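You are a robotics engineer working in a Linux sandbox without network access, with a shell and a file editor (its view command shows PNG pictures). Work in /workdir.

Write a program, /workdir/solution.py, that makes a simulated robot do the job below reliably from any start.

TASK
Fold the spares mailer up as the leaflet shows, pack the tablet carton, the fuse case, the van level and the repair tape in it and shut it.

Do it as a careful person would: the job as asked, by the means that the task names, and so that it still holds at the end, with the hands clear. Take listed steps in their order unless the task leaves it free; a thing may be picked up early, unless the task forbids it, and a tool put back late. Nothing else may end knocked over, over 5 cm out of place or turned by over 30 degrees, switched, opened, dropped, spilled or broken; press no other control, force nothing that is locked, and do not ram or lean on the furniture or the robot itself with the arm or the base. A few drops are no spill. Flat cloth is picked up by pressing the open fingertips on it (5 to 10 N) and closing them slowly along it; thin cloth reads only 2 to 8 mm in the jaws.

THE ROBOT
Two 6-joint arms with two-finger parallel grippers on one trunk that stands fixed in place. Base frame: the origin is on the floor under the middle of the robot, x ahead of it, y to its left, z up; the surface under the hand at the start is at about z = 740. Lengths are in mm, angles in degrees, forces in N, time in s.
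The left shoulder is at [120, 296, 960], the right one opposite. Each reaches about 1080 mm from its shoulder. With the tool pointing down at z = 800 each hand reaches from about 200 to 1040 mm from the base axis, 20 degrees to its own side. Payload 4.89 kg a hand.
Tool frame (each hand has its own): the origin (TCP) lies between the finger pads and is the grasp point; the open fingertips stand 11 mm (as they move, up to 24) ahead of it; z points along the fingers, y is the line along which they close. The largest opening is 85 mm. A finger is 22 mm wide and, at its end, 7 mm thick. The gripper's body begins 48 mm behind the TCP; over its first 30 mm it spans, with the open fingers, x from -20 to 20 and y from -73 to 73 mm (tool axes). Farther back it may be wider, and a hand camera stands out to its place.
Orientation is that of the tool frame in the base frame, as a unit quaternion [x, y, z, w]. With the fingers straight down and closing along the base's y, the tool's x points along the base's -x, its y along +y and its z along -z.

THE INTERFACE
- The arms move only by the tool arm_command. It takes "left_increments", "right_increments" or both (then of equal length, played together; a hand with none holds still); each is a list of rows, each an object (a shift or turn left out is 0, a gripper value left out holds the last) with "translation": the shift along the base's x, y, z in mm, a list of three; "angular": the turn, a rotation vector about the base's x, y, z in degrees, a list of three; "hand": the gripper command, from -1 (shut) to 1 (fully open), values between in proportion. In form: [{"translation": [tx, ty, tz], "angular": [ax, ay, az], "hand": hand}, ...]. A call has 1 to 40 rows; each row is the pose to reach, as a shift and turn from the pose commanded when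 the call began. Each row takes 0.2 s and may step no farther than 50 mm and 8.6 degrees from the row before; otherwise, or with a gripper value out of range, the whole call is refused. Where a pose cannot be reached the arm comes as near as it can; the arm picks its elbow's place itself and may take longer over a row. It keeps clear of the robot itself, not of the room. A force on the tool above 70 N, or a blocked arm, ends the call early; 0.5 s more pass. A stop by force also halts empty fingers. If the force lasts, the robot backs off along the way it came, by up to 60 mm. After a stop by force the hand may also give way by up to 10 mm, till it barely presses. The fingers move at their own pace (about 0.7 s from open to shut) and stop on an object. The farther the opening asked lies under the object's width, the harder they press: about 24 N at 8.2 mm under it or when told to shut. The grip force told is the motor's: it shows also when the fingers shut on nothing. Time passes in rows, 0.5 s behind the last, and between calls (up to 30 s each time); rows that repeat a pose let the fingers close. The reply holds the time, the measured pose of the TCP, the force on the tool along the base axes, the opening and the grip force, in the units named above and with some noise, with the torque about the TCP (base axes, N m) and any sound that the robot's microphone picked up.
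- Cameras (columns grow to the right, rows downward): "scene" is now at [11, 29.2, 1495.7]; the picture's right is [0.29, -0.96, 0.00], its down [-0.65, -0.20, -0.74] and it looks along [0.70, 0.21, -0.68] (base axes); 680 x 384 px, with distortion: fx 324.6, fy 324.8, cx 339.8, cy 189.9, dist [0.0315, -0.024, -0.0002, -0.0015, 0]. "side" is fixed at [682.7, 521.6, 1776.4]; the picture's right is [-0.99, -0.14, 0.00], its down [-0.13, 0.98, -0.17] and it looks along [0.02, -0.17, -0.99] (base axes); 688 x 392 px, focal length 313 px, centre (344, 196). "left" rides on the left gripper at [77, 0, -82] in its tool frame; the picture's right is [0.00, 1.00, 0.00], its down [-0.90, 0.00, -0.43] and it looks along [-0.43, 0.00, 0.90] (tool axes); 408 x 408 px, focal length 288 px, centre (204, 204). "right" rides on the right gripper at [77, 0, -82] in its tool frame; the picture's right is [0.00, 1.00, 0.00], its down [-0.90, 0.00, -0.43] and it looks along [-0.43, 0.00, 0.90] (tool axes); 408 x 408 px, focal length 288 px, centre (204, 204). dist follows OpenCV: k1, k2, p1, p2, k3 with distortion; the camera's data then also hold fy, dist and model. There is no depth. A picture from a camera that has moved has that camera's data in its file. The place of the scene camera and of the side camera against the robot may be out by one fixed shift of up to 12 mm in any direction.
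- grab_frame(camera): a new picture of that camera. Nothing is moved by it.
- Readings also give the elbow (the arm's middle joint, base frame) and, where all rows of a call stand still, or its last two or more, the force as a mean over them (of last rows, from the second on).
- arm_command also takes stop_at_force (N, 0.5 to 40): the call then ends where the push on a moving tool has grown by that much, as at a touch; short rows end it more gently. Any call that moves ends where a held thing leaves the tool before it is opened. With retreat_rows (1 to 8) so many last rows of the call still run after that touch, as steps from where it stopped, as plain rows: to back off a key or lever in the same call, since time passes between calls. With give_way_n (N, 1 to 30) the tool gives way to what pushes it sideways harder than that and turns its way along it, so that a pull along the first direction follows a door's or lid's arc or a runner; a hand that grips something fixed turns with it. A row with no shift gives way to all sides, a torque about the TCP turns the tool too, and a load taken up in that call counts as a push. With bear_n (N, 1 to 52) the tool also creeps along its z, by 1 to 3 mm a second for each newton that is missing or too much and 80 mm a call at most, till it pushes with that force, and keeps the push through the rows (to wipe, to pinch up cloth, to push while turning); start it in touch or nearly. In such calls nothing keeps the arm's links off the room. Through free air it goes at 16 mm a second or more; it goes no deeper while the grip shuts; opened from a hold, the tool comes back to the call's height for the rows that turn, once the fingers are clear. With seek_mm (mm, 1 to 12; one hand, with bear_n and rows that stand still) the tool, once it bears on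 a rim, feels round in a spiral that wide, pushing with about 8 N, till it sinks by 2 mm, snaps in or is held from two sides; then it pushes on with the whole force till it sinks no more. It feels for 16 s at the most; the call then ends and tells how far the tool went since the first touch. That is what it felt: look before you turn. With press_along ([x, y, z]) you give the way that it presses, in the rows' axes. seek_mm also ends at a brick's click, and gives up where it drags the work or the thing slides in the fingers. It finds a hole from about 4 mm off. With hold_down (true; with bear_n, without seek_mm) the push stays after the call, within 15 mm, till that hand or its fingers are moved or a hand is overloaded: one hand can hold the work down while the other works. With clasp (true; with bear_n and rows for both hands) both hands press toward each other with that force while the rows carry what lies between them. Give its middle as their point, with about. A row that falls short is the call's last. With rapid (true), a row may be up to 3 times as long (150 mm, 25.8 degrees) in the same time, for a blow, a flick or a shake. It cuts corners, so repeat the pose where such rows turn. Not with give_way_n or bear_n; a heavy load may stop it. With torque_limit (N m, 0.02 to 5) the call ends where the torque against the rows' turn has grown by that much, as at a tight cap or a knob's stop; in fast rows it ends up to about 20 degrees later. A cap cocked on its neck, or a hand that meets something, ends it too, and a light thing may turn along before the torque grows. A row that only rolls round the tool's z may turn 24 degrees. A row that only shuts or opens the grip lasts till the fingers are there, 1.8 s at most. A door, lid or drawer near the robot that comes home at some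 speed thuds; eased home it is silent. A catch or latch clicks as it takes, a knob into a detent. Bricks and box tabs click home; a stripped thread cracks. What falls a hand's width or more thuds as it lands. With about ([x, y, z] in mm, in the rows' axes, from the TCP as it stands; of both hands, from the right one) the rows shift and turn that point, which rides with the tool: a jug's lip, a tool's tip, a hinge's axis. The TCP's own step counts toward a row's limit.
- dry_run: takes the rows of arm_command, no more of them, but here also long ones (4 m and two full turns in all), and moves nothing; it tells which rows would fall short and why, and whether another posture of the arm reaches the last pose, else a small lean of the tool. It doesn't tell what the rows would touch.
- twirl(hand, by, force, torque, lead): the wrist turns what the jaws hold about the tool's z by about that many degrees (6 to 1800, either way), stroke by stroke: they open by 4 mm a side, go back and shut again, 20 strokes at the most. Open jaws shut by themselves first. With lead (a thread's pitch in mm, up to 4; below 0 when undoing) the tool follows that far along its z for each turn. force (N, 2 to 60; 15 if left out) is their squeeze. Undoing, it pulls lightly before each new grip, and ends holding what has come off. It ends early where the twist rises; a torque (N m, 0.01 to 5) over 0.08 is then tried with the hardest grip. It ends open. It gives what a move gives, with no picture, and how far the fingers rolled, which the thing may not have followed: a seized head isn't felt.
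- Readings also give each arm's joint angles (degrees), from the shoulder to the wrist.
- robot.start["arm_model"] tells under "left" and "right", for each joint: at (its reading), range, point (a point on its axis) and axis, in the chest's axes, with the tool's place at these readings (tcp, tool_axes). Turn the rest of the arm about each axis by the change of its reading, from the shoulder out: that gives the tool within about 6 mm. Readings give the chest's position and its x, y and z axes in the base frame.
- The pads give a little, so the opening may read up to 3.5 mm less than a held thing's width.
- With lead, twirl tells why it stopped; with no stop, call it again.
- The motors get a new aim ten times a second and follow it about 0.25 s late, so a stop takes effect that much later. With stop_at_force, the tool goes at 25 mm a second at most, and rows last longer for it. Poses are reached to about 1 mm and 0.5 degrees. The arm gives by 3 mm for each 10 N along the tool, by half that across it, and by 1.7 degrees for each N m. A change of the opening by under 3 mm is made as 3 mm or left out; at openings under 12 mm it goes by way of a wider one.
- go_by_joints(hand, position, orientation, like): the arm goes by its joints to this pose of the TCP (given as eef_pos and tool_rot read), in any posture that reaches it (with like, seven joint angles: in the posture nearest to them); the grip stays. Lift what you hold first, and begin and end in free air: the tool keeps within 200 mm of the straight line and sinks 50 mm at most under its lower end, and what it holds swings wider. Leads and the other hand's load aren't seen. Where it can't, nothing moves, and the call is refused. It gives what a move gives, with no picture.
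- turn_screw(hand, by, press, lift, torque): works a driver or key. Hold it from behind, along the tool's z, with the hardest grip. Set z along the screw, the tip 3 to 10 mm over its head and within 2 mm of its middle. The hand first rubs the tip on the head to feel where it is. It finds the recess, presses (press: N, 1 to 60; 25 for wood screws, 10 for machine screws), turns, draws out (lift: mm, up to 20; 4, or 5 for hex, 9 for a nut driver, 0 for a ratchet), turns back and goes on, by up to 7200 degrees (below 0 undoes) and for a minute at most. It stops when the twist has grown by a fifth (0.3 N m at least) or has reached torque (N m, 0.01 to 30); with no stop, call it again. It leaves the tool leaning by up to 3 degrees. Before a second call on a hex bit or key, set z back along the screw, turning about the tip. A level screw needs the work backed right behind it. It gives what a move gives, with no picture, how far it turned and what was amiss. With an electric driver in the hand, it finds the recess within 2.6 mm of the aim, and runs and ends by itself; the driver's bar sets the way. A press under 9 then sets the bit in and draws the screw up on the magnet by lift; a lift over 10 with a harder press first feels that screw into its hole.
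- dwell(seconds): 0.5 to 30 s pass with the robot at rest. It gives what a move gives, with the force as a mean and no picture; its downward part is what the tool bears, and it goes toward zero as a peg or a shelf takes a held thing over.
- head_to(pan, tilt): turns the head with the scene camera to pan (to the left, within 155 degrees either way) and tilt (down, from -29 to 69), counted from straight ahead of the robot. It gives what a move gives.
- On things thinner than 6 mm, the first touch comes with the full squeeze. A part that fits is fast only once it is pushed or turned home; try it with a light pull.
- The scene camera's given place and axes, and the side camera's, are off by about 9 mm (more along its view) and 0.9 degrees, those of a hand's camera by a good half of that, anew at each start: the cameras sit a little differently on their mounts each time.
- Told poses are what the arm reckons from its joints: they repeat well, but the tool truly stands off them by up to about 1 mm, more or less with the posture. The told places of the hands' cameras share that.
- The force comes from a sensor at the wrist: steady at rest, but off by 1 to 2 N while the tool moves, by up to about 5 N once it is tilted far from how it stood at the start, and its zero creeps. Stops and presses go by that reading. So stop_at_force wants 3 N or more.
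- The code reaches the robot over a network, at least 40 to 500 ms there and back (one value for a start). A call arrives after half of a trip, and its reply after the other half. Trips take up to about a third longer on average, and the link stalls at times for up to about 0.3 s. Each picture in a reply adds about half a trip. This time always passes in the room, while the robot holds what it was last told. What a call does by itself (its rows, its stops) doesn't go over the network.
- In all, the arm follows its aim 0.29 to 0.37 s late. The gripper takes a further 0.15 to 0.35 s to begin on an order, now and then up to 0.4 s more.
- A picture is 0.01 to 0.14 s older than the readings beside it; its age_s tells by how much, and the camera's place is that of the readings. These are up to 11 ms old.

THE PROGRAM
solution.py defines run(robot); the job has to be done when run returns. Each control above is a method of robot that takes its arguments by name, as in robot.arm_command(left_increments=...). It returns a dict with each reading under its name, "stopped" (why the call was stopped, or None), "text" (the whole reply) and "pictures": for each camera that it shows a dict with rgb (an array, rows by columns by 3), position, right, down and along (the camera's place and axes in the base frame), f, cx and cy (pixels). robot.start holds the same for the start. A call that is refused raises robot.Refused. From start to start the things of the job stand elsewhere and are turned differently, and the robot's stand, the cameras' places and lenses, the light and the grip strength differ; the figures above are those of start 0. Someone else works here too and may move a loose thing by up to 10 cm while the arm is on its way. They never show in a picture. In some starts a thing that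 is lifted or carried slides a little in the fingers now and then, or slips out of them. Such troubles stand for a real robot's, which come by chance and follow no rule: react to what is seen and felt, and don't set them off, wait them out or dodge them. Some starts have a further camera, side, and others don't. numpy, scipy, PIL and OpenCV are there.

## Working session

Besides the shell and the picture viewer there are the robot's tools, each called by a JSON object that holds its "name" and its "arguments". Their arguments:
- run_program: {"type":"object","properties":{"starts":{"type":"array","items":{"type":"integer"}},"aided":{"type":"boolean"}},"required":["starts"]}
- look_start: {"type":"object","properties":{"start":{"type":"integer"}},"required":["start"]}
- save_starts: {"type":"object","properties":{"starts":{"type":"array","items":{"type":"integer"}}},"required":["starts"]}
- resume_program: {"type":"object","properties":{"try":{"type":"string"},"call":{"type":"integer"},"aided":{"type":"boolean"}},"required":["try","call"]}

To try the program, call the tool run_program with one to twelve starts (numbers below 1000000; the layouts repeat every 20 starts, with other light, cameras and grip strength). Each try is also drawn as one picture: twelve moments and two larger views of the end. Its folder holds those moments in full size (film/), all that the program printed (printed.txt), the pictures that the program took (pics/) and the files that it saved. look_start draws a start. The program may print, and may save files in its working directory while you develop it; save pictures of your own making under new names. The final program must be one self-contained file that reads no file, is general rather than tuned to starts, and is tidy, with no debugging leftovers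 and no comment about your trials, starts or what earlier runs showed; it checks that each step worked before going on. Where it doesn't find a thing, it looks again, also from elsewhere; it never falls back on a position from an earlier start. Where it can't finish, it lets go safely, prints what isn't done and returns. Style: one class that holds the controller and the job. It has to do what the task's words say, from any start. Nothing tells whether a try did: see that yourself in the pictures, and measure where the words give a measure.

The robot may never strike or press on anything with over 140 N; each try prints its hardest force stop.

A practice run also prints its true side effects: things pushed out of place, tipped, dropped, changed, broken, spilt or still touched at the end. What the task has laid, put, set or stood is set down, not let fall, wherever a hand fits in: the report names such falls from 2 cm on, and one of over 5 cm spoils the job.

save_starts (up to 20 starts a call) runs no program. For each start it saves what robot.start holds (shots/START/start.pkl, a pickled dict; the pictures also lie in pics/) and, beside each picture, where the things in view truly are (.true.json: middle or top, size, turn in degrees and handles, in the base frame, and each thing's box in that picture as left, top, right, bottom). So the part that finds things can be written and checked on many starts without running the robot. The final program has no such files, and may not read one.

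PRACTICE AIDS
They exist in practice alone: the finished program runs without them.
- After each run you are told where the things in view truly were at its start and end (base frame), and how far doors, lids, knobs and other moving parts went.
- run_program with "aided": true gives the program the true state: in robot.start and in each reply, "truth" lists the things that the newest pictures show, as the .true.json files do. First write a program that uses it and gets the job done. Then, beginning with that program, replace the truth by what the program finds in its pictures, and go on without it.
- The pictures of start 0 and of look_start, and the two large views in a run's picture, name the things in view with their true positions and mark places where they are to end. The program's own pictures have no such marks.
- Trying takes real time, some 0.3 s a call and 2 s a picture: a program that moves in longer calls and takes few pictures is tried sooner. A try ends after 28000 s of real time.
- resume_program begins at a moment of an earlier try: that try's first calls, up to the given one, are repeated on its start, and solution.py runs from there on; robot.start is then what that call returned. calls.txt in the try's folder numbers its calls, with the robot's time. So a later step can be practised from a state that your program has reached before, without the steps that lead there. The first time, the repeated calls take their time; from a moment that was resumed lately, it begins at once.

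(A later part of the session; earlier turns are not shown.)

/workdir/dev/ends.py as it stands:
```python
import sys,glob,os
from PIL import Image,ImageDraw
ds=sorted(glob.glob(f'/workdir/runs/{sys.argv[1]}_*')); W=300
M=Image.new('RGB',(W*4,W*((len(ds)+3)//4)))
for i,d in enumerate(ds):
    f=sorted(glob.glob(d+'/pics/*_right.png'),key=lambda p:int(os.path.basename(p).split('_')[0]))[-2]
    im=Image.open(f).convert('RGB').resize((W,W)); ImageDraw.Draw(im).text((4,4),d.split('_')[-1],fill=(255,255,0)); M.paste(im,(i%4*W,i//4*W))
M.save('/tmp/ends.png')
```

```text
truly, at the start (base frame, mm): spares mailer middle [741.0, 383.0, 741.0], turned -131.0 degrees; tablet carton middle [1112.0, 329.0, 749.0], turned -57.0 degrees; spares mailer inside top [744.0, 380.0, 743.0], turned -131.0 degrees; fuse case middle [1079.0, 444.0, 749.0], turned 111.0 degrees; van level middle [540.0, 170.0, 748.0], turned -157.0 degrees; repair tape middle [679.0, 101.0, 749.0], turned 10.0 degrees; spares mailer right inner wall middle [614.0, 239.0, 741.0], turned to 0.0 degrees (shut 90.0, open 0.0); spares mailer right wall top middle [635.0, 262.0, 741.0], turned to 0.0 degrees (shut 90.0, open 0.0); spares mailer right back ear middle [725.0, 237.0, 741.0], turned to 0.0 degrees (shut 90.0, open 0.0); spares mailer right outer wall middle [657.0, 287.0, 741.0], turned to -0.0 degrees (shut 90.0, open 0.0); spares mailer right lid wing middle [797.0, 189.0, 741.0], turned to 0.0 degrees (shut 90.0, open 0.0); spares mailer front wall middle [676.0, 439.0, 741.0], turned to 0.0 degrees (shut 90.0, open 0.0); spares mailer right front ear middle [598.0, 348.0, 741.0], turned to -0.0 degrees (shut 90.0, open 0.0); spares mailer left front ear middle [756.0, 528.0, 741.0], turned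 to -0.0 degrees (shut 90.0, open 0.0)
truly, at the end (base frame, mm): spares mailer middle [486.0, 83.0, 741.0], turned -89.0 degrees; tablet carton middle [494.0, 116.0, 752.0], turned 2.0 degrees; spares mailer inside top [490.0, 83.0, 743.0], turned -89.0 degrees; fuse case middle [497.0, 50.0, 752.0], turned -178.0 degrees; van level middle [494.0, 116.0, 770.0], turned -178.0 degrees; repair tape middle [495.0, 51.0, 770.0], turned -28.0 degrees; spares mailer right wall top middle [488.0, -12.0, 800.0], turned to 80.9 degrees (shut 90.0, open 0.0); spares mailer right front ear middle [456.0, -13.0, 770.0], turned to 89.5 degrees (shut 90.0, open 0.0); spares mailer right outer wall middle [488.0, -16.0, 771.0], turned to 89.6 degrees (shut 90.0, open 0.0); spares mailer right inner wall middle [488.0, -9.0, 772.0], turned to 98.3 degrees (shut 90.0, open 0.0); spares mailer right lid wing middle [488.0, -3.0, 776.0], turned to 92.3 degrees (shut 90.0, open 0.0); spares mailer right back ear middle [519.0, -12.0, 769.0], turned to 89.5 degrees (shut 90.0, open 0.0)
truly, parts that move: spares mailer right inner wall turns from 90 (shut) to 0 (open) degrees: 0 at the start, 0 to 109.5 on the way, 98.3 at the end; spares mailer right wall top turns from 90 (shut) to 0 (open) degrees: 0 at the start, 0 to 92 on the way, 80.9 at the end; spares mailer right back ear turns from 90 (shut) to 0 (open) degrees: 0 at the start, 0 to 160.8 on the way, 89.5 at the end; spares mailer right outer wall turns from 90 (shut) to 0 (open) degrees: -0 at the start, -0 to 90.3 on the way, 89.6 at the end; spares mailer right lid wing turns from 90 (shut) to 0 (open) degrees: 0 at the start, -0.7 to 159.2 on the way, 92.3 at the end; spares mailer front wall turns from 90 (shut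) to 0 (open) degrees: 0 at the start, 0 to 140 on the way, 89.2 at the end; spares mailer right front ear turns from 90 (shut) to 0 (open) degrees: -0 at the start, -7.5 to 162.1 on the way, 89.5 at the end; spares mailer left front ear turns from 90 (shut) to 0 (open) degrees: -0 at the start, -7.5 to 165.9 on the way, 89.5 at the end
The mailer is folded, packed and shut.

start 296: the program ran to its end; ended at 915 s after 382 calls; force stops 0; side effects: none; picture: runs/065_start296/film.png
truly, at the start (base frame, mm): spares mailer middle [801.0, 374.0, 741.0], turned -124.0 degrees; tablet carton middle [1091.0, 482.0, 749.0], turned 138.0 degrees; spares mailer inside top [804.0, 372.0, 743.0], turned -124.0 degrees; fuse case middle [1001.0, 438.0, 749.0], turned 145.0 degrees; van level middle [554.0, 102.0, 748.0], turned 16.0 degrees; repair tape middle [698.0, 98.0, 749.0], turned -28.0 degrees; spares mailer right inner wall middle [694.0, 216.0, 741.0], turned to 0.0 degrees (shut 90.0, open 0.0); spares mailer right front ear middle [664.0, 322.0, 741.0], turned to -0.0 degrees (shut 90.0, open 0.0); spares mailer front wall middle [730.0, 422.0, 741.0], turned to 0.0 degrees (shut 90.0, open 0.0); spares mailer right wall top middle [711.0, 242.0, 741.0], turned to 0.0 degrees (shut 90.0, open 0.0); spares mailer right back ear middle [803.0, 228.0, 741.0], turned to 0.0 degrees (shut 90.0, open 0.0); spares mailer right outer wall middle [729.0, 269.0, 741.0], turned to -0.0 degrees (shut 90.0, open 0.0); spares mailer right lid wing middle [881.0, 189.0, 741.0], turned to 0.0 degrees (shut 90.0, open 0.0)
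truly, at the end (base frame, mm): spares mailer middle [492.0, 41.0, 741.0], turned -90.0 degrees; tablet carton middle [496.0, 74.0, 752.0], turned 180.0 degrees; spares mailer inside top [496.0, 41.0, 743.0], turned -90.0 degrees; fuse case middle [500.0, 9.0, 752.0], turned -177.0 degrees; van level middle [499.0, 73.0, 770.0], turned 0.0 degrees; repair tape middle [501.0, 9.0, 770.0], turned -67.0 degrees; spares mailer right wall top middle [493.0, -54.0, 800.0], turned to 81.4 degrees (shut 90.0, open 0.0); spares mailer right front ear middle [461.0, -54.0, 769.0], turned to 89.5 degrees (shut 90.0, open 0.0); spares mailer right outer wall middle [493.0, -58.0, 771.0], turned to 89.6 degrees (shut 90.0, open 0.0); spares mailer right inner wall middle [493.0, -51.0, 772.0], turned to 97.9 degrees (shut 90.0, open 0.0); spares mailer right lid wing middle [493.0, -46.0, 776.0], turned to 91.5 degrees (shut 90.0, open 0.0); spares mailer right back ear middle [524.0, -54.0, 769.0], turned to 89.5 degrees (shut 90.0, open 0.0)
truly, parts that move: spares mailer right inner wall turns from 90 (shut) to 0 (open) degrees: 0 at the start, 0 to 109.5 on the way, 97.9 at the end; spares mailer right front ear turns from 90 (shut) to 0 (open) degrees: -0 at the start, -6.7 to 162.9 on the way, 89.5 at the end; spares mailer front wall turns from 90 (shut) to 0 (open) degrees: 0 at the start, 0 to 139.4 on the way, 89.3 at the end; spares mailer right wall top turns from 90 (shut) to 0 (open) degrees: 0 at the start, 0 to 90.3 on the way, 81.4 at the end; spares mailer right back ear turns from 90 (shut) to 0 (open) degrees: 0 at the start, 0 to 157.5 on the way, 89.5 at the end; spares mailer right outer wall turns from 90 (shut) to 0 (open) degrees: -0 at the start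, -0 to 90.3 on the way, 89.6 at the end; spares mailer right lid wing turns from 90 (shut) to 0 (open) degrees: 0 at the start, 0 to 156.8 on the way, 91.5 at the end; spares mailer back wall turns from 90 (shut) to 0 (open) degrees: -0 at the start, -0 to 91.3 on the way, 91.1 at the end
The mailer is folded, packed and shut.

start 297: the program ran to its end; ended at 796 s after 385 calls; force stops 0; side effects: none; picture: runs/065_start297/film.png
truly, at the start (base frame, mm): spares mailer middle [769.0, 400.0, 741.0], turned -130.0 degrees; tablet carton middle [1057.0, 529.0, 749.0], turned -178.0 degrees; spares mailer inside top [772.0, 398.0, 743.0], turned -130.0 degrees; fuse case middle [998.0, 443.0, 749.0], turned -21.0 degrees; van level middle [627.0, 31.0, 748.0], turned 151.0 degrees; repair tape middle [529.0, 146.0, 749.0], turned 33.0 degrees; spares mailer right front ear middle [627.0, 362.0, 741.0], turned to -0.0 degrees (shut 90.0, open 0.0); spares mailer right inner wall middle [645.0, 253.0, 741.0], turned to 0.0 degrees (shut 90.0, open 0.0); spares mailer right wall top middle [666.0, 278.0, 741.0], turned to 0.0 degrees (shut 90.0, open 0.0); spares mailer front wall middle [703.0, 455.0, 741.0], turned to 0.0 degrees (shut 90.0, open 0.0); spares mailer right back ear middle [756.0, 254.0, 741.0], turned to 0.0 degrees (shut 90.0, open 0.0); spares mailer right outer wall middle [687.0, 302.0, 741.0], turned to -0.0 degrees (shut 90.0, open 0.0); spares mailer right lid wing middle [830.0, 208.0, 741.0], turned to 0.0 degrees (shut 90.0, open 0.0)
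truly, at the end (base frame, mm): spares mailer middle [493.0, 58.0, 741.0], turned -91.0 degrees; tablet carton middle [499.0, 90.0, 752.0], turned 179.0 degrees; spares mailer inside top [497.0, 58.0, 743.0], turned -91.0 degrees; fuse case middle [500.0, 26.0, 752.0], turned -1.0 degrees; van level middle [501.0, 90.0, 770.0], turned 180.0 degrees; repair tape middle [499.0, 26.0, 770.0], turned -16.0 degrees; spares mailer right wall top middle [492.0, -37.0, 800.0], turned to 81.1 degrees (shut 90.0, open 0.0); spares mailer right front ear middle [460.0, -37.0, 770.0], turned to 89.5 degrees (shut 90.0, open 0.0); spares mailer right outer wall middle [492.0, -41.0, 771.0], turned to 89.6 degrees (shut 90.0, open 0.0); spares mailer right inner wall middle [492.0, -34.0, 772.0], turned to 98.1 degrees (shut 90.0, open 0.0); spares mailer right lid wing middle [492.0, -29.0, 776.0], turned to 89.5 degrees (shut 90.0, open 0.0); spares mailer right back ear middle [523.0, -38.0, 769.0], turned to 89.5 degrees (shut 90.0, open 0.0)
truly, parts that move: spares mailer right front ear turns from 90 (shut) to 0 (open) degrees: -0 at the start, -6.8 to 161.7 on the way, 89.5 at the end; spares mailer right inner wall turns from 90 (shut) to 0 (open) degrees: 0 at the start, 0 to 109.8 on the way, 98.1 at the end; spares mailer right wall top turns from 90 (shut) to 0 (open) degrees: 0 at the start, 0 to 91.1 on the way, 81.1 at the end; spares mailer front wall turns from 90 (shut) to 0 (open) degrees: 0 at the start, 0 to 139.6 on the way, 89.2 at the end; spares mailer right back ear turns from 90 (shut) to 0 (open) degrees: 0 at the start, 0 to 158.6 on the way, 89.5 at the end; spares mailer right outer wall turns from 90 (shut) to 0 (open) degrees: -0 at the start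, -0.4 to 90.3 on the way, 89.6 at the end; spares mailer right lid wing turns from 90 (shut) to 0 (open) degrees: 0 at the start, -0.3 to 157.1 on the way, 89.5 at the end; spares mailer back wall turns from 90 (shut) to 0 (open) degrees: -0 at the start, -0 to 91.3 on the way, 91.3 at the end
The mailer is folded, packed and shut.

start 298: the program ran to its end; ended at 847 s after 391 calls; force stops 0; side effects: none; picture: runs/065_start298/film.png
truly, at the start (base frame, mm): spares mailer middle [741.0, 289.0, 741.0], turned -162.0 degrees; tablet carton middle [1091.0, 542.0, 749.0], turned 160.0 degrees; spares mailer inside top [742.0, 285.0, 743.0], turned -162.0 degrees; fuse case middle [975.0, 464.0, 749.0], turned -152.0 degrees; van level middle [549.0, 110.0, 748.0], turned 58.0 degrees; repair tape middle [659.0, -9.0, 749.0], turned -1.0 degrees; spares mailer right front ear middle [601.0, 333.0, 741.0], turned to -0.0 degrees (shut 90.0, open 0.0); spares mailer right lid wing middle [689.0, 93.0, 741.0], turned to 0.0 degrees (shut 90.0, open 0.0); spares mailer front wall middle [715.0, 370.0, 741.0], turned to 0.0 degrees (shut 90.0, open 0.0); spares mailer tuck flap middle [817.0, 51.0, 741.0], turned to -0.0 degrees (shut 90.0, open 0.0); spares mailer right outer wall middle [619.0, 250.0, 741.0], turned to -0.0 degrees (shut 90.0, open 0.0); spares mailer right wall top middle [589.0, 240.0, 741.0], turned to 0.0 degrees (shut 90.0, open 0.0); spares mailer right inner wall middle [558.0, 231.0, 741.0], turned to 0.0 degrees (shut 90.0, open 0.0); spares mailer right back ear middle [652.0, 172.0, 741.0], turned to 0.0 degrees (shut 90.0, open 0.0); spares mailer lid middle [792.0, 127.0, 741.0], turned to -0.0 degrees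 (shut 90.0, open 0.0); spares mailer left front ear middle [830.0, 405.0, 741.0], turned to -0.0 degrees (shut 90.0, open 0.0)
truly, at the end (base frame, mm): spares mailer middle [492.0, 47.0, 741.0], turned -89.0 degrees; tablet carton middle [498.0, 80.0, 752.0], turned -179.0 degrees; spares mailer inside top [496.0, 47.0, 743.0], turned -89.0 degrees; fuse case middle [499.0, 14.0, 752.0], turned -180.0 degrees; van level middle [500.0, 82.0, 770.0], turned 0.0 degrees; repair tape middle [498.0, 17.0, 770.0], turned -38.0 degrees; spares mailer right wall top middle [493.0, -48.0, 800.0], turned to 82.2 degrees (shut 90.0, open 0.0); spares mailer right outer wall middle [493.0, -51.0, 771.0], turned to 89.6 degrees (shut 90.0, open 0.0); spares mailer right inner wall middle [493.0, -44.0, 772.0], turned to 97.1 degrees (shut 90.0, open 0.0); spares mailer right lid wing middle [493.0, -39.0, 776.0], turned to 91.4 degrees (shut 90.0, open 0.0); spares mailer right back ear middle [524.0, -48.0, 769.0], turned to 89.5 degrees (shut 90.0, open 0.0)
truly, parts that move: spares mailer right front ear turns from 90 (shut) to 0 (open) degrees: -0 at the start, -7 to 162 on the way, 89.5 at the end; spares mailer right lid wing turns from 90 (shut) to 0 (open) degrees: 0 at the start, 0 to 157.4 on the way, 91.4 at the end; spares mailer front wall turns from 90 (shut) to 0 (open) degrees: 0 at the start, 0 to 139.7 on the way, 89.2 at the end; spares mailer tuck flap turns from 90 (shut) to 0 (open) degrees: -0 at the start, -0 to 129.3 on the way, 88.4 at the end; spares mailer right outer wall turns from 90 (shut) to 0 (open) degrees: -0 at the start, -0 to 90.3 on the way, 89.6 at the end; spares mailer right wall top turns from 90 (shut) to 0 (open) degrees: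 0 at the start, 0 to 92.8 on the way, 82.2 at the end; spares mailer right inner wall turns from 90 (shut) to 0 (open) degrees: 0 at the start, 0 to 109.1 on the way, 97.1 at the end; spares mailer right back ear turns from 90 (shut) to 0 (open) degrees: 0 at the start, 0 to 159.8 on the way, 89.5 at the end
The mailer is folded, packed and shut.

start 299: the program ran to its end; ended at 788 s after 376 calls; force stops 0; side effects: none; picture: runs/065_start299/film.png
truly, at the start (base frame, mm): spares mailer middle [714.0, 356.0, 741.0], turned -106.0 degrees; tablet carton middle [1063.0, 533.0, 749.0], turned -140.0 degrees; spares mailer inside top [718.0, 355.0, 743.0], turned -106.0 degrees; fuse case middle [1020.0, 414.0, 749.0], turned -99.0 degrees; van level middle [682.0, 41.0, 748.0], turned -113.0 degrees; repair tape middle [790.0, 48.0, 749.0], turned -45.0 degrees; spares mailer front wall middle [632.0, 379.0, 741.0], turned to 0.0 degrees (shut 90.0, open 0.0); spares mailer right front ear middle [600.0, 263.0, 741.0], turned to -0.0 degrees (shut 90.0, open 0.0); spares mailer left front ear middle [666.0, 494.0, 741.0], turned to -0.0 degrees (shut 90.0, open 0.0); spares mailer right outer wall middle [679.0, 233.0, 741.0], turned to -0.0 degrees (shut 90.0, open 0.0); spares mailer left outer wall middle [749.0, 478.0, 741.0], turned to -0.0 degrees (shut 90.0, open 0.0); spares mailer right wall top middle [670.0, 202.0, 741.0], turned to 0.0 degrees (shut 90.0, open 0.0); spares mailer left wall top middle [758.0, 509.0, 741.0], turned to 0.0 degrees (shut 90.0, open 0.0); spares mailer right inner wall middle [662.0, 171.0, 741.0], turned to 0.0 degrees (shut 90.0, open 0.0); spares mailer left inner wall middle [767.0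, 540.0, 741.0], turned to 0.0 degrees (shut 90.0, open 0.0); spares mailer back wall middle [797.0, 332.0, 741.0], turned to -0.0 degrees (shut 90.0, open 0.0)
truly, at the end (base frame, mm): spares mailer middle [474.0, 29.0, 741.0], turned -90.0 degrees; tablet carton middle [479.0, 61.0, 752.0], turned -180.0 degrees; spares mailer inside top [478.0, 29.0, 743.0], turned -90.0 degrees; fuse case middle [482.0, -5.0, 752.0], turned -1.0 degrees; van level middle [483.0, 61.0, 770.0], turned 180.0 degrees; repair tape middle [482.0, -4.0, 770.0], turned -76.0 degrees; spares mailer right wall top middle [473.0, -66.0, 800.0], turned to 81.0 degrees (shut 90.0, open 0.0); spares mailer right outer wall middle [473.0, -70.0, 771.0], turned to 89.6 degrees (shut 90.0, open 0.0); spares mailer right front ear middle [441.0, -66.0, 769.0], turned to 89.5 degrees (shut 90.0, open 0.0); spares mailer right inner wall middle [473.0, -63.0, 772.0], turned to 98.2 degrees (shut 90.0, open 0.0); spares mailer right lid wing middle [474.0, -59.0, 776.0], turned to 89.0 degrees (shut 90.0, open 0.0); spares mailer right back ear middle [504.0, -67.0, 769.0], turned to 89.5 degrees (shut 90.0, open 0.0); spares mailer lid middle [474.0, 29.0, 797.0], turned to 91.3 degrees (shut 90.0, open 0.0)
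truly, parts that move: spares mailer front wall turns from 90 (shut) to 0 (open) degrees: 0 at the start, 0 to 139.8 on the way, 89.3 at the end; spares mailer right front ear turns from 90 (shut) to 0 (open) degrees: -0 at the start, -7.1 to 163.2 on the way, 89.5 at the end; spares mailer left front ear turns from 90 (shut) to 0 (open) degrees: -0 at the start, -7.1 to 164.1 on the way, 89.5 at the end; spares mailer right outer wall turns from 90 (shut) to 0 (open) degrees: -0 at the start, -0 to 90.3 on the way, 89.6 at the end; spares mailer left outer wall turns from 90 (shut) to 0 (open) degrees: -0 at the start, -0 to 90 on the way, 89.6 at the end; spares mailer right wall top turns from 90 (shut) to 0 (open) degrees: 0 at the start, 0 to 90.6 on the way, 81 at the end; spares mailer left wall top turns from 90 (shut) to 0 (open) degrees: 0 at the start, 0 to 98.1 on the way, 82.3 at the end; spares mailer right inner wall turns from 90 (shut) to 0 (open) degrees: 0 at the start, 0 to 109.6 on the way, 98.2 at the end
The mailer is folded, packed and shut.

start 304: the program ran to its end; ended at 955 s after 429 calls; force stops 0; side effects: none; picture: runs/065_start304/film.png
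truly, at the start (base frame, mm): spares mailer middle [779.0, 151.0, 741.0], turned -173.0 degrees; tablet carton middle [1025.0, -16.0, 749.0], turned 1.0 degrees; spares mailer inside top [779.0, 147.0, 743.0], turned -173.0 degrees; fuse case middle [1059.0, 198.0, 749.0], turned 129.0 degrees; van level middle [467.0, 126.0, 748.0], turned -37.0 degrees; repair tape middle [583.0, -121.0, 749.0], turned -21.0 degrees; spares mailer right front ear middle [649.0, 220.0, 741.0], turned to -0.0 degrees (shut 90.0, open 0.0); leaflet middle [740.0, -310.0, 873.0], turned -178.0 degrees; spares mailer front wall middle [768.0, 236.0, 741.0], turned to 0.0 degrees (shut 90.0, open 0.0); spares mailer right wall top middle [620.0, 132.0, 741.0], turned to 0.0 degrees (shut 90.0, open 0.0); spares mailer right inner wall middle [588.0, 128.0, 741.0], turned to 0.0 degrees (shut 90.0, open 0.0); spares mailer right outer wall middle [652.0, 136.0, 741.0], turned to -0.0 degrees (shut 90.0, open 0.0); spares mailer right lid wing middle [692.0, -31.0, 741.0], turned to 0.0 degrees (shut 90.0, open 0.0); spares mailer left front ear middle [887.0, 250.0, 741.0], turned to -0.0 degrees (shut 90.0, open 0.0); spares mailer right back ear middle [670.0, 53.0, 741.0], turned to 0.0 degrees (shut 90.0, open 0.0); spares mailer tuck flap middle [810.0, -96.0, 741.0], turned to -0.0 degrees (shut 90.0, open 0.0)
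truly, at the end (base frame, mm): spares mailer middle [432.0, 80.0, 741.0], turned -88.0 degrees; tablet carton middle [437.0, 113.0, 752.0], turned 3.0 degrees; spares mailer inside top [436.0, 80.0, 743.0], turned -88.0 degrees; fuse case middle [444.0, 47.0, 752.0], turned -177.0 degrees; van level middle [439.0, 114.0, 770.0], turned -177.0 degrees; repair tape middle [442.0, 48.0, 770.0], turned 28.0 degrees; leaflet middle [740.0, -310.0, 873.0], turned -178.0 degrees; spares mailer right wall top middle [436.0, -16.0, 800.0], turned to 82.0 degrees (shut 90.0, open 0.0); spares mailer right outer wall middle [436.0, -19.0, 771.0], turned to 89.6 degrees (shut 90.0, open 0.0); spares mailer right front ear middle [404.0, -17.0, 770.0], turned to 89.5 degrees (shut 90.0, open 0.0); spares mailer right inner wall middle [436.0, -12.0, 772.0], turned to 97.2 degrees (shut 90.0, open 0.0); spares mailer right lid wing middle [436.0, -5.0, 776.0], turned to 95.8 degrees (shut 90.0, open 0.0); spares mailer right back ear middle [467.0, -14.0, 769.0], turned to 89.5 degrees (shut 90.0, open 0.0)
truly, parts that move: spares mailer right front ear turns from 90 (shut) to 0 (open) degrees: -0 at the start, -7.4 to 164.7 on the way, 89.5 at the end; spares mailer front wall turns from 90 (shut) to 0 (open) degrees: 0 at the start, 0 to 140 on the way, 89.2 at the end; spares mailer right wall top turns from 90 (shut) to 0 (open) degrees: 0 at the start, 0 to 92.5 on the way, 82 at the end; spares mailer right inner wall turns from 90 (shut) to 0 (open) degrees: 0 at the start, 0 to 109.7 on the way, 97.2 at the end; spares mailer right outer wall turns from 90 (shut) to 0 (open) degrees: -0 at the start, -0.3 to 90.3 on the way, 89.6 at the end; spares mailer right lid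 wing turns from 90 (shut) to 0 (open) degrees: 0 at the start, 0 to 164 on the way, 95.8 at the end; spares mailer left front ear turns from 90 (shut) to 0 (open) degrees: -0 at the start, -7.4 to 164.4 on the way, 89.5 at the end; spares mailer right back ear turns from 90 (shut) to 0 (open) degrees: 0 at the start, 0 to 158.4 on the way, 89.5 at the end
Trying again: the left hand has no hold on the back wall.
Trying again: the card slipped out of the fingers.
The mailer is folded, packed and shut.

start 306: the program ran to its end; ended at 954 s after 413 calls; force stops 0; side effects: none; picture: runs/065_start306/film.png
truly, at the start (base frame, mm): spares mailer middle [793.0, 153.0, 741.0], turned -172.0 degrees; tablet carton middle [1019.0, -23.0, 749.0], turned -120.0 degrees; spares mailer inside top [794.0, 149.0, 743.0], turned -172.0 degrees; fuse case middle [1080.0, 147.0, 749.0], turned -123.0 degrees; van level middle [421.0, -6.0, 748.0], turned -75.0 degrees; repair tape middle [610.0, -25.0, 749.0], turned 78.0 degrees; spares mailer right front ear middle [663.0, 220.0, 741.0], turned to -0.0 degrees (shut 90.0, open 0.0); spares mailer right lid wing middle [709.0, -30.0, 741.0], turned to 0.0 degrees (shut 90.0, open 0.0); spares mailer tuck flap middle [827.0, -94.0, 741.0], turned to -0.0 degrees (shut 90.0, open 0.0); spares mailer front wall middle [782.0, 238.0, 741.0], turned to 0.0 degrees (shut 90.0, open 0.0); spares mailer right inner wall middle [603.0, 127.0, 741.0], turned to 0.0 degrees (shut 90.0, open 0.0); spares mailer right wall top middle [635.0, 132.0, 741.0], turned to 0.0 degrees (shut 90.0, open 0.0); spares mailer right outer wall middle [667.0, 136.0, 741.0], turned to -0.0 degrees (shut 90.0, open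 0.0); leaflet middle [951.0, -290.0, 873.0], turned -169.0 degrees; spares mailer right back ear middle [686.0, 54.0, 741.0], turned to 0.0 degrees (shut 90.0, open 0.0); spares mailer lid middle [816.0, -15.0, 741.0], turned to -0.0 degrees (shut 90.0, open 0.0)
truly, at the end (base frame, mm): spares mailer middle [512.0, 88.0, 741.0], turned -92.0 degrees; tablet carton middle [523.0, 120.0, 752.0], turned 178.0 degrees; spares mailer inside top [516.0, 88.0, 743.0], turned -92.0 degrees; fuse case middle [519.0, 55.0, 752.0], turned -2.0 degrees; van level middle [524.0, 119.0, 770.0], turned 177.0 degrees; repair tape middle [523.0, 55.0, 770.0], turned 0.0 degrees; spares mailer right wall top middle [508.0, -7.0, 800.0], turned to 81.1 degrees (shut 90.0, open 0.0); spares mailer right front ear middle [476.0, -5.0, 769.0], turned to 89.5 degrees (shut 90.0, open 0.0); spares mailer right outer wall middle [508.0, -10.0, 771.0], turned to 89.6 degrees (shut 90.0, open 0.0); spares mailer right inner wall middle [508.0, -3.0, 772.0], turned to 98.1 degrees (shut 90.0, open 0.0); spares mailer right lid wing middle [509.0, 3.0, 776.0], turned to 94.2 degrees (shut 90.0, open 0.0)
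truly, parts that move: spares mailer right front ear turns from 90 (shut) to 0 (open) degrees: -0 at the start, -7 to 163.5 on the way, 89.5 at the end; spares mailer right lid wing turns from 90 (shut) to 0 (open) degrees: 0 at the start, 0 to 161.8 on the way, 94.2 at the end; spares mailer tuck flap turns from 90 (shut) to 0 (open) degrees: -0 at the start, -0 to 128.2 on the way, 88.3 at the end; spares mailer front wall turns from 90 (shut) to 0 (open) degrees: 0 at the start, 0 to 139.7 on the way, 89.3 at the end; spares mailer right inner wall turns from 90 (shut) to 0 (open) degrees: 0 at the start, 0 to 110 on the way, 98.1 at the end; spares mailer right wall top turns from 90 (shut) to 0 (open) degrees: 0 at the start, 0 to 91.1 on the way, 81.1 at the end; spares mailer right outer wall turns from 90 (shut) to 0 (open) degrees: -0 at the start, -0 to 90.3 on the way, 89.6 at the end; spares mailer right back ear turns from 90 (shut) to 0 (open) degrees: 0 at the start, 0 to 156.5 on the way, 89.5 at the end
The mailer is folded, packed and shut.

start 309: the program ran to its end; ended at 856 s after 409 calls; force stops 0; side effects: none; picture: runs/065_start309/film.png
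truly, at the start (base frame, mm): spares mailer middle [775.0, 133.0, 741.0], turned 156.0 degrees; tablet carton middle [1004.0, 180.0, 749.0], turned -24.0 degrees; spares mailer inside top [773.0, 129.0, 743.0], turned 156.0 degrees; fuse case middle [1061.0, -79.0, 749.0], turned -175.0 degrees; van level middle [503.0, 43.0, 748.0], turned 131.0 degrees; repair tape middle [486.0, -49.0, 749.0], turned 37.0 degrees; spares mailer right inner wall middle [599.0, 211.0, 741.0], turned to 0.0 degrees (shut 90.0, open 0.0); spares mailer tuck flap middle [673.0, -95.0, 741.0], turned to -0.0 degrees (shut 90.0, open 0.0); spares mailer right wall top middle [628.0, 198.0, 741.0], turned to 0.0 degrees (shut 90.0, open 0.0); spares mailer right front ear middle [699.0, 259.0, 741.0], turned to -0.0 degrees (shut 90.0, open 0.0); spares mailer right outer wall middle [658.0, 185.0, 741.0], turned to -0.0 degrees (shut 90.0, open 0.0); spares mailer right lid wing middle [606.0, 21.0, 741.0], turned to 0.0 degrees (shut 90.0, open 0.0); spares mailer lid middle [706.0, -22.0, 741.0], turned to -0.0 degrees (shut 90.0, open 0.0); spares mailer right back ear middle [631.0, 105.0, 741.0], turned to 0.0 degrees (shut 90.0, open 0.0); leaflet middle [881.0, -301.0, 873.0], turned -178.0 degrees; spares mailer left lid wing middle [804.0, -67.0, 741.0], turned to 0.0 degrees (shut 90.0, open 0.0)
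truly, at the end (base frame, mm): spares mailer middle [506.0, 92.0, 741.0], turned -91.0 degrees; tablet carton middle [512.0, 124.0, 752.0], turned 180.0 degrees; spares mailer inside top [510.0, 92.0, 743.0], turned -91.0 degrees; fuse case middle [519.0, 60.0, 752.0], turned -180.0 degrees; van level middle [518.0, 123.0, 770.0], turned -1.0 degrees; repair tape middle [516.0, 58.0, 770.0], turned -16.0 degrees; spares mailer right wall top middle [504.0, -4.0, 800.0], turned to 81.6 degrees (shut 90.0, open 0.0); spares mailer right front ear middle [472.0, -3.0, 770.0], turned to 89.5 degrees (shut 90.0, open 0.0); spares mailer right outer wall middle [504.0, -7.0, 771.0], turned to 89.6 degrees (shut 90.0, open 0.0); spares mailer right inner wall middle [504.0, 0.0, 772.0], turned to 97.6 degrees (shut 90.0, open 0.0); spares mailer right lid wing middle [505.0, 6.0, 776.0], turned to 92.7 degrees (shut 90.0, open 0.0)
truly, parts that move: spares mailer right inner wall turns from 90 (shut) to 0 (open) degrees: 0 at the start, 0 to 110.3 on the way, 97.6 at the end; spares mailer tuck flap turns from 90 (shut) to 0 (open) degrees: -0 at the start, -0 to 135 on the way, 88.4 at the end; spares mailer right wall top turns from 90 (shut) to 0 (open) degrees: 0 at the start, 0 to 93.7 on the way, 81.6 at the end; spares mailer right front ear turns from 90 (shut) to 0 (open) degrees: -0 at the start, -7.4 to 161.5 on the way, 89.5 at the end; spares mailer right outer wall turns from 90 (shut) to 0 (open) degrees: -0 at the start, -0 to 90.3 on the way, 89.6 at the end; spares mailer right lid wing turns from 90 (shut) to 0 (open) degrees: 0 at the start, 0 to 159.7 on the way, 92.7 at the end; spares mailer lid turns from 90 (shut) to 0 (open) degrees: -0 at the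 start, -2.4 to 91.2 on the way, 91.1 at the end; spares mailer right back ear turns from 90 (shut) to 0 (open) degrees: 0 at the start, 0 to 159.6 on the way, 89.5 at the end
Trying again: the van level slipped out.
The mailer is folded, packed and shut.

start 300: the program ran to its end; ended at 792 s after 360 calls; force stops 0; side effects: none; picture: runs/065_start300/film.png
truly, at the start (base frame, mm): spares mailer middle [752.0, 404.0, 741.0], turned -103.0 degrees; tablet carton middle [1111.0, 372.0, 749.0], turned -134.0 degrees; spares mailer inside top [756.0, 403.0, 743.0], turned -103.0 degrees; fuse case middle [925.0, 605.0, 749.0], turned 14.0 degrees; van level middle [775.0, 108.0, 748.0], turned 84.0 degrees; repair tape middle [590.0, 99.0, 749.0], turned 19.0 degrees; spares mailer left front ear middle [697.0, 540.0, 741.0], turned to -0.0 degrees (shut 90.0, open 0.0); spares mailer front wall middle [669.0, 423.0, 741.0], turned to 0.0 degrees (shut 90.0, open 0.0); spares mailer left outer wall middle [781.0, 528.0, 741.0], turned to -0.0 degrees (shut 90.0, open 0.0); spares mailer left wall top middle [789.0, 559.0, 741.0], turned to 0.0 degrees (shut 90.0, open 0.0); spares mailer left inner wall middle [796.0, 590.0, 741.0], turned to 0.0 degrees (shut 90.0, open 0.0); spares mailer right front ear middle [642.0, 306.0, 741.0], turned to -0.0 degrees (shut 90.0, open 0.0); spares mailer left back ear middle [861.0, 501.0, 741.0], turned to 0.0 degrees (shut 90.0, open 0.0); spares mailer right outer wall middle [722.0, 279.0, 741.0], turned to -0.0 degrees (shut 90.0, open 0.0); spares mailer back wall middle [835.0, 384.0, 741.0], turned to -0.0 degrees (shut 90.0, open 0.0); spares mailer right inner wall middle [707.0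, 217.0, 741.0], turned to 0.0 degrees (shut 90.0, open 0.0)
truly, at the end (base frame, mm): spares mailer middle [492.0, 26.0, 741.0], turned -91.0 degrees; tablet carton middle [500.0, 58.0, 752.0], turned 180.0 degrees; spares mailer inside top [496.0, 26.0, 743.0], turned -91.0 degrees; fuse case middle [500.0, -7.0, 752.0], turned 0.0 degrees; van level middle [504.0, 58.0, 770.0], turned -1.0 degrees; repair tape middle [501.0, -7.0, 770.0], turned -26.0 degrees; spares mailer right wall top middle [491.0, -69.0, 800.0], turned to 81.4 degrees (shut 90.0, open 0.0); spares mailer right front ear middle [460.0, -69.0, 769.0], turned to 89.5 degrees (shut 90.0, open 0.0); spares mailer right outer wall middle [491.0, -72.0, 771.0], turned to 89.6 degrees (shut 90.0, open 0.0); spares mailer right inner wall middle [492.0, -65.0, 772.0], turned to 97.8 degrees (shut 90.0, open 0.0); spares mailer right lid wing middle [492.0, -61.0, 776.0], turned to 90.4 degrees (shut 90.0, open 0.0); spares mailer right back ear middle [523.0, -69.0, 769.0], turned to 89.5 degrees (shut 90.0, open 0.0); spares mailer lid middle [493.0, 26.0, 797.0], turned to 91.3 degrees (shut 90.0, open 0.0)
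truly, parts that move: spares mailer left front ear turns from 90 (shut) to 0 (open) degrees: -0 at the start, -6.7 to 164.7 on the way, 89.5 at the end; spares mailer front wall turns from 90 (shut) to 0 (open) degrees: 0 at the start, 0 to 139.6 on the way, 89.3 at the end; spares mailer left outer wall turns from 90 (shut) to 0 (open) degrees: -0 at the start, -0 to 90 on the way, 89.5 at the end; spares mailer left wall top turns from 90 (shut) to 0 (open) degrees: 0 at the start, 0 to 98.3 on the way, 84.8 at the end; spares mailer left inner wall turns from 90 (shut) to 0 (open) degrees: 0 at the start, 0 to 109.1 on the way, 94.4 at the end; spares mailer right front ear turns from 90 (shut) to 0 (open) degrees: -0 at the start, -6.7 to 163 on the way, 89.5 at the end; spares mailer left back ear turns from 90 (shut) to 0 (open) degrees: 0 at the start, -0.2 to 159.6 on the way, 89.5 at the end; spares mailer right outer wall turns from 90 (shut) to 0 (open) degrees: -0 at the start, -0 to 90.3 on the way, 89.6 at the end
The mailer is folded, packed and shut.
```

```bash
cd /workdir && cmp solution.py dev/solution_063.py && echo same && wc -l solution.py && python3 -m py_compile solution.py && python3 dev/ends.py 065 && ls -la /tmp/ends.png; grep -n "open(\|pickle\|truth\|np.load\|imread\|imwrite" solution.py | head -20
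```

```text
same
1614 solution.py
-rw-r--r-- 1 agent agent 1508615 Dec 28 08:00 /tmp/ends.png
```

View /tmp/ends.png

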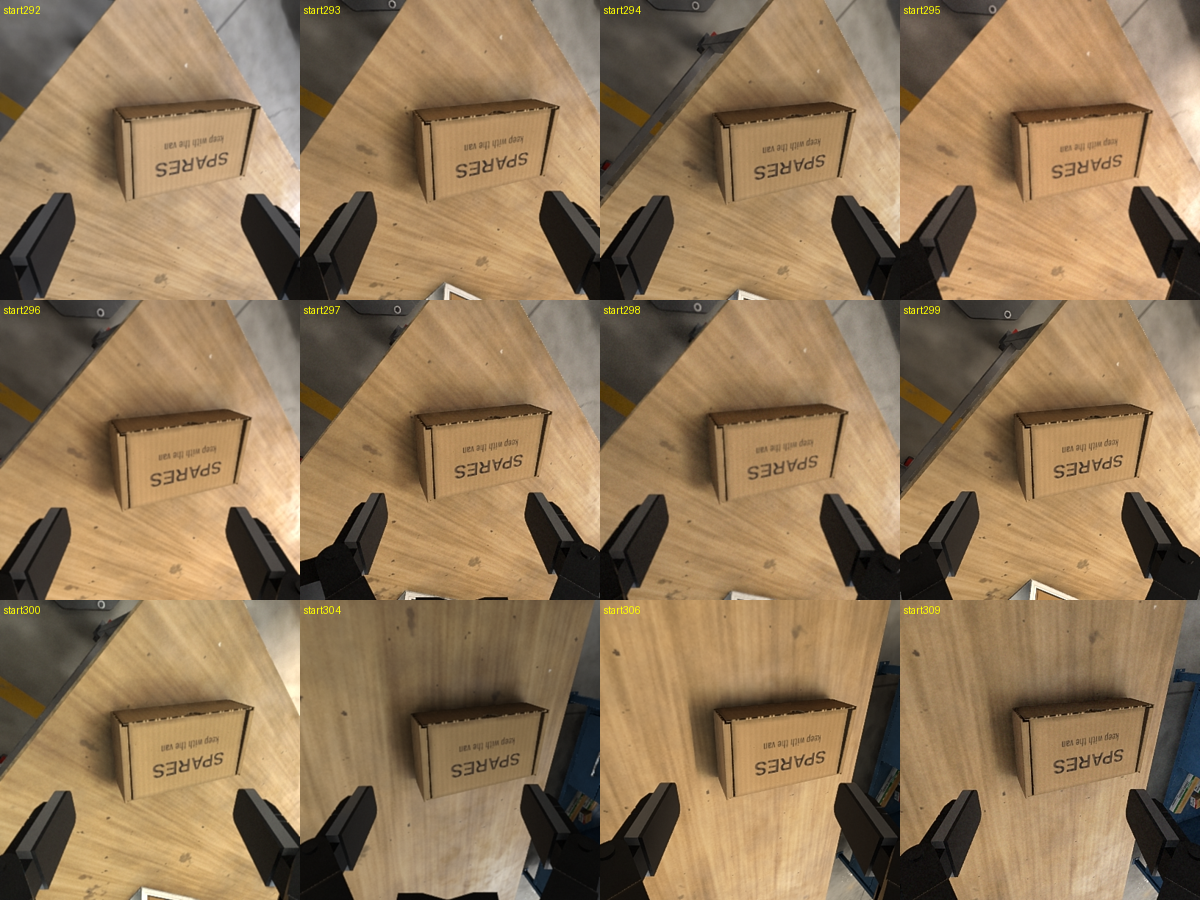

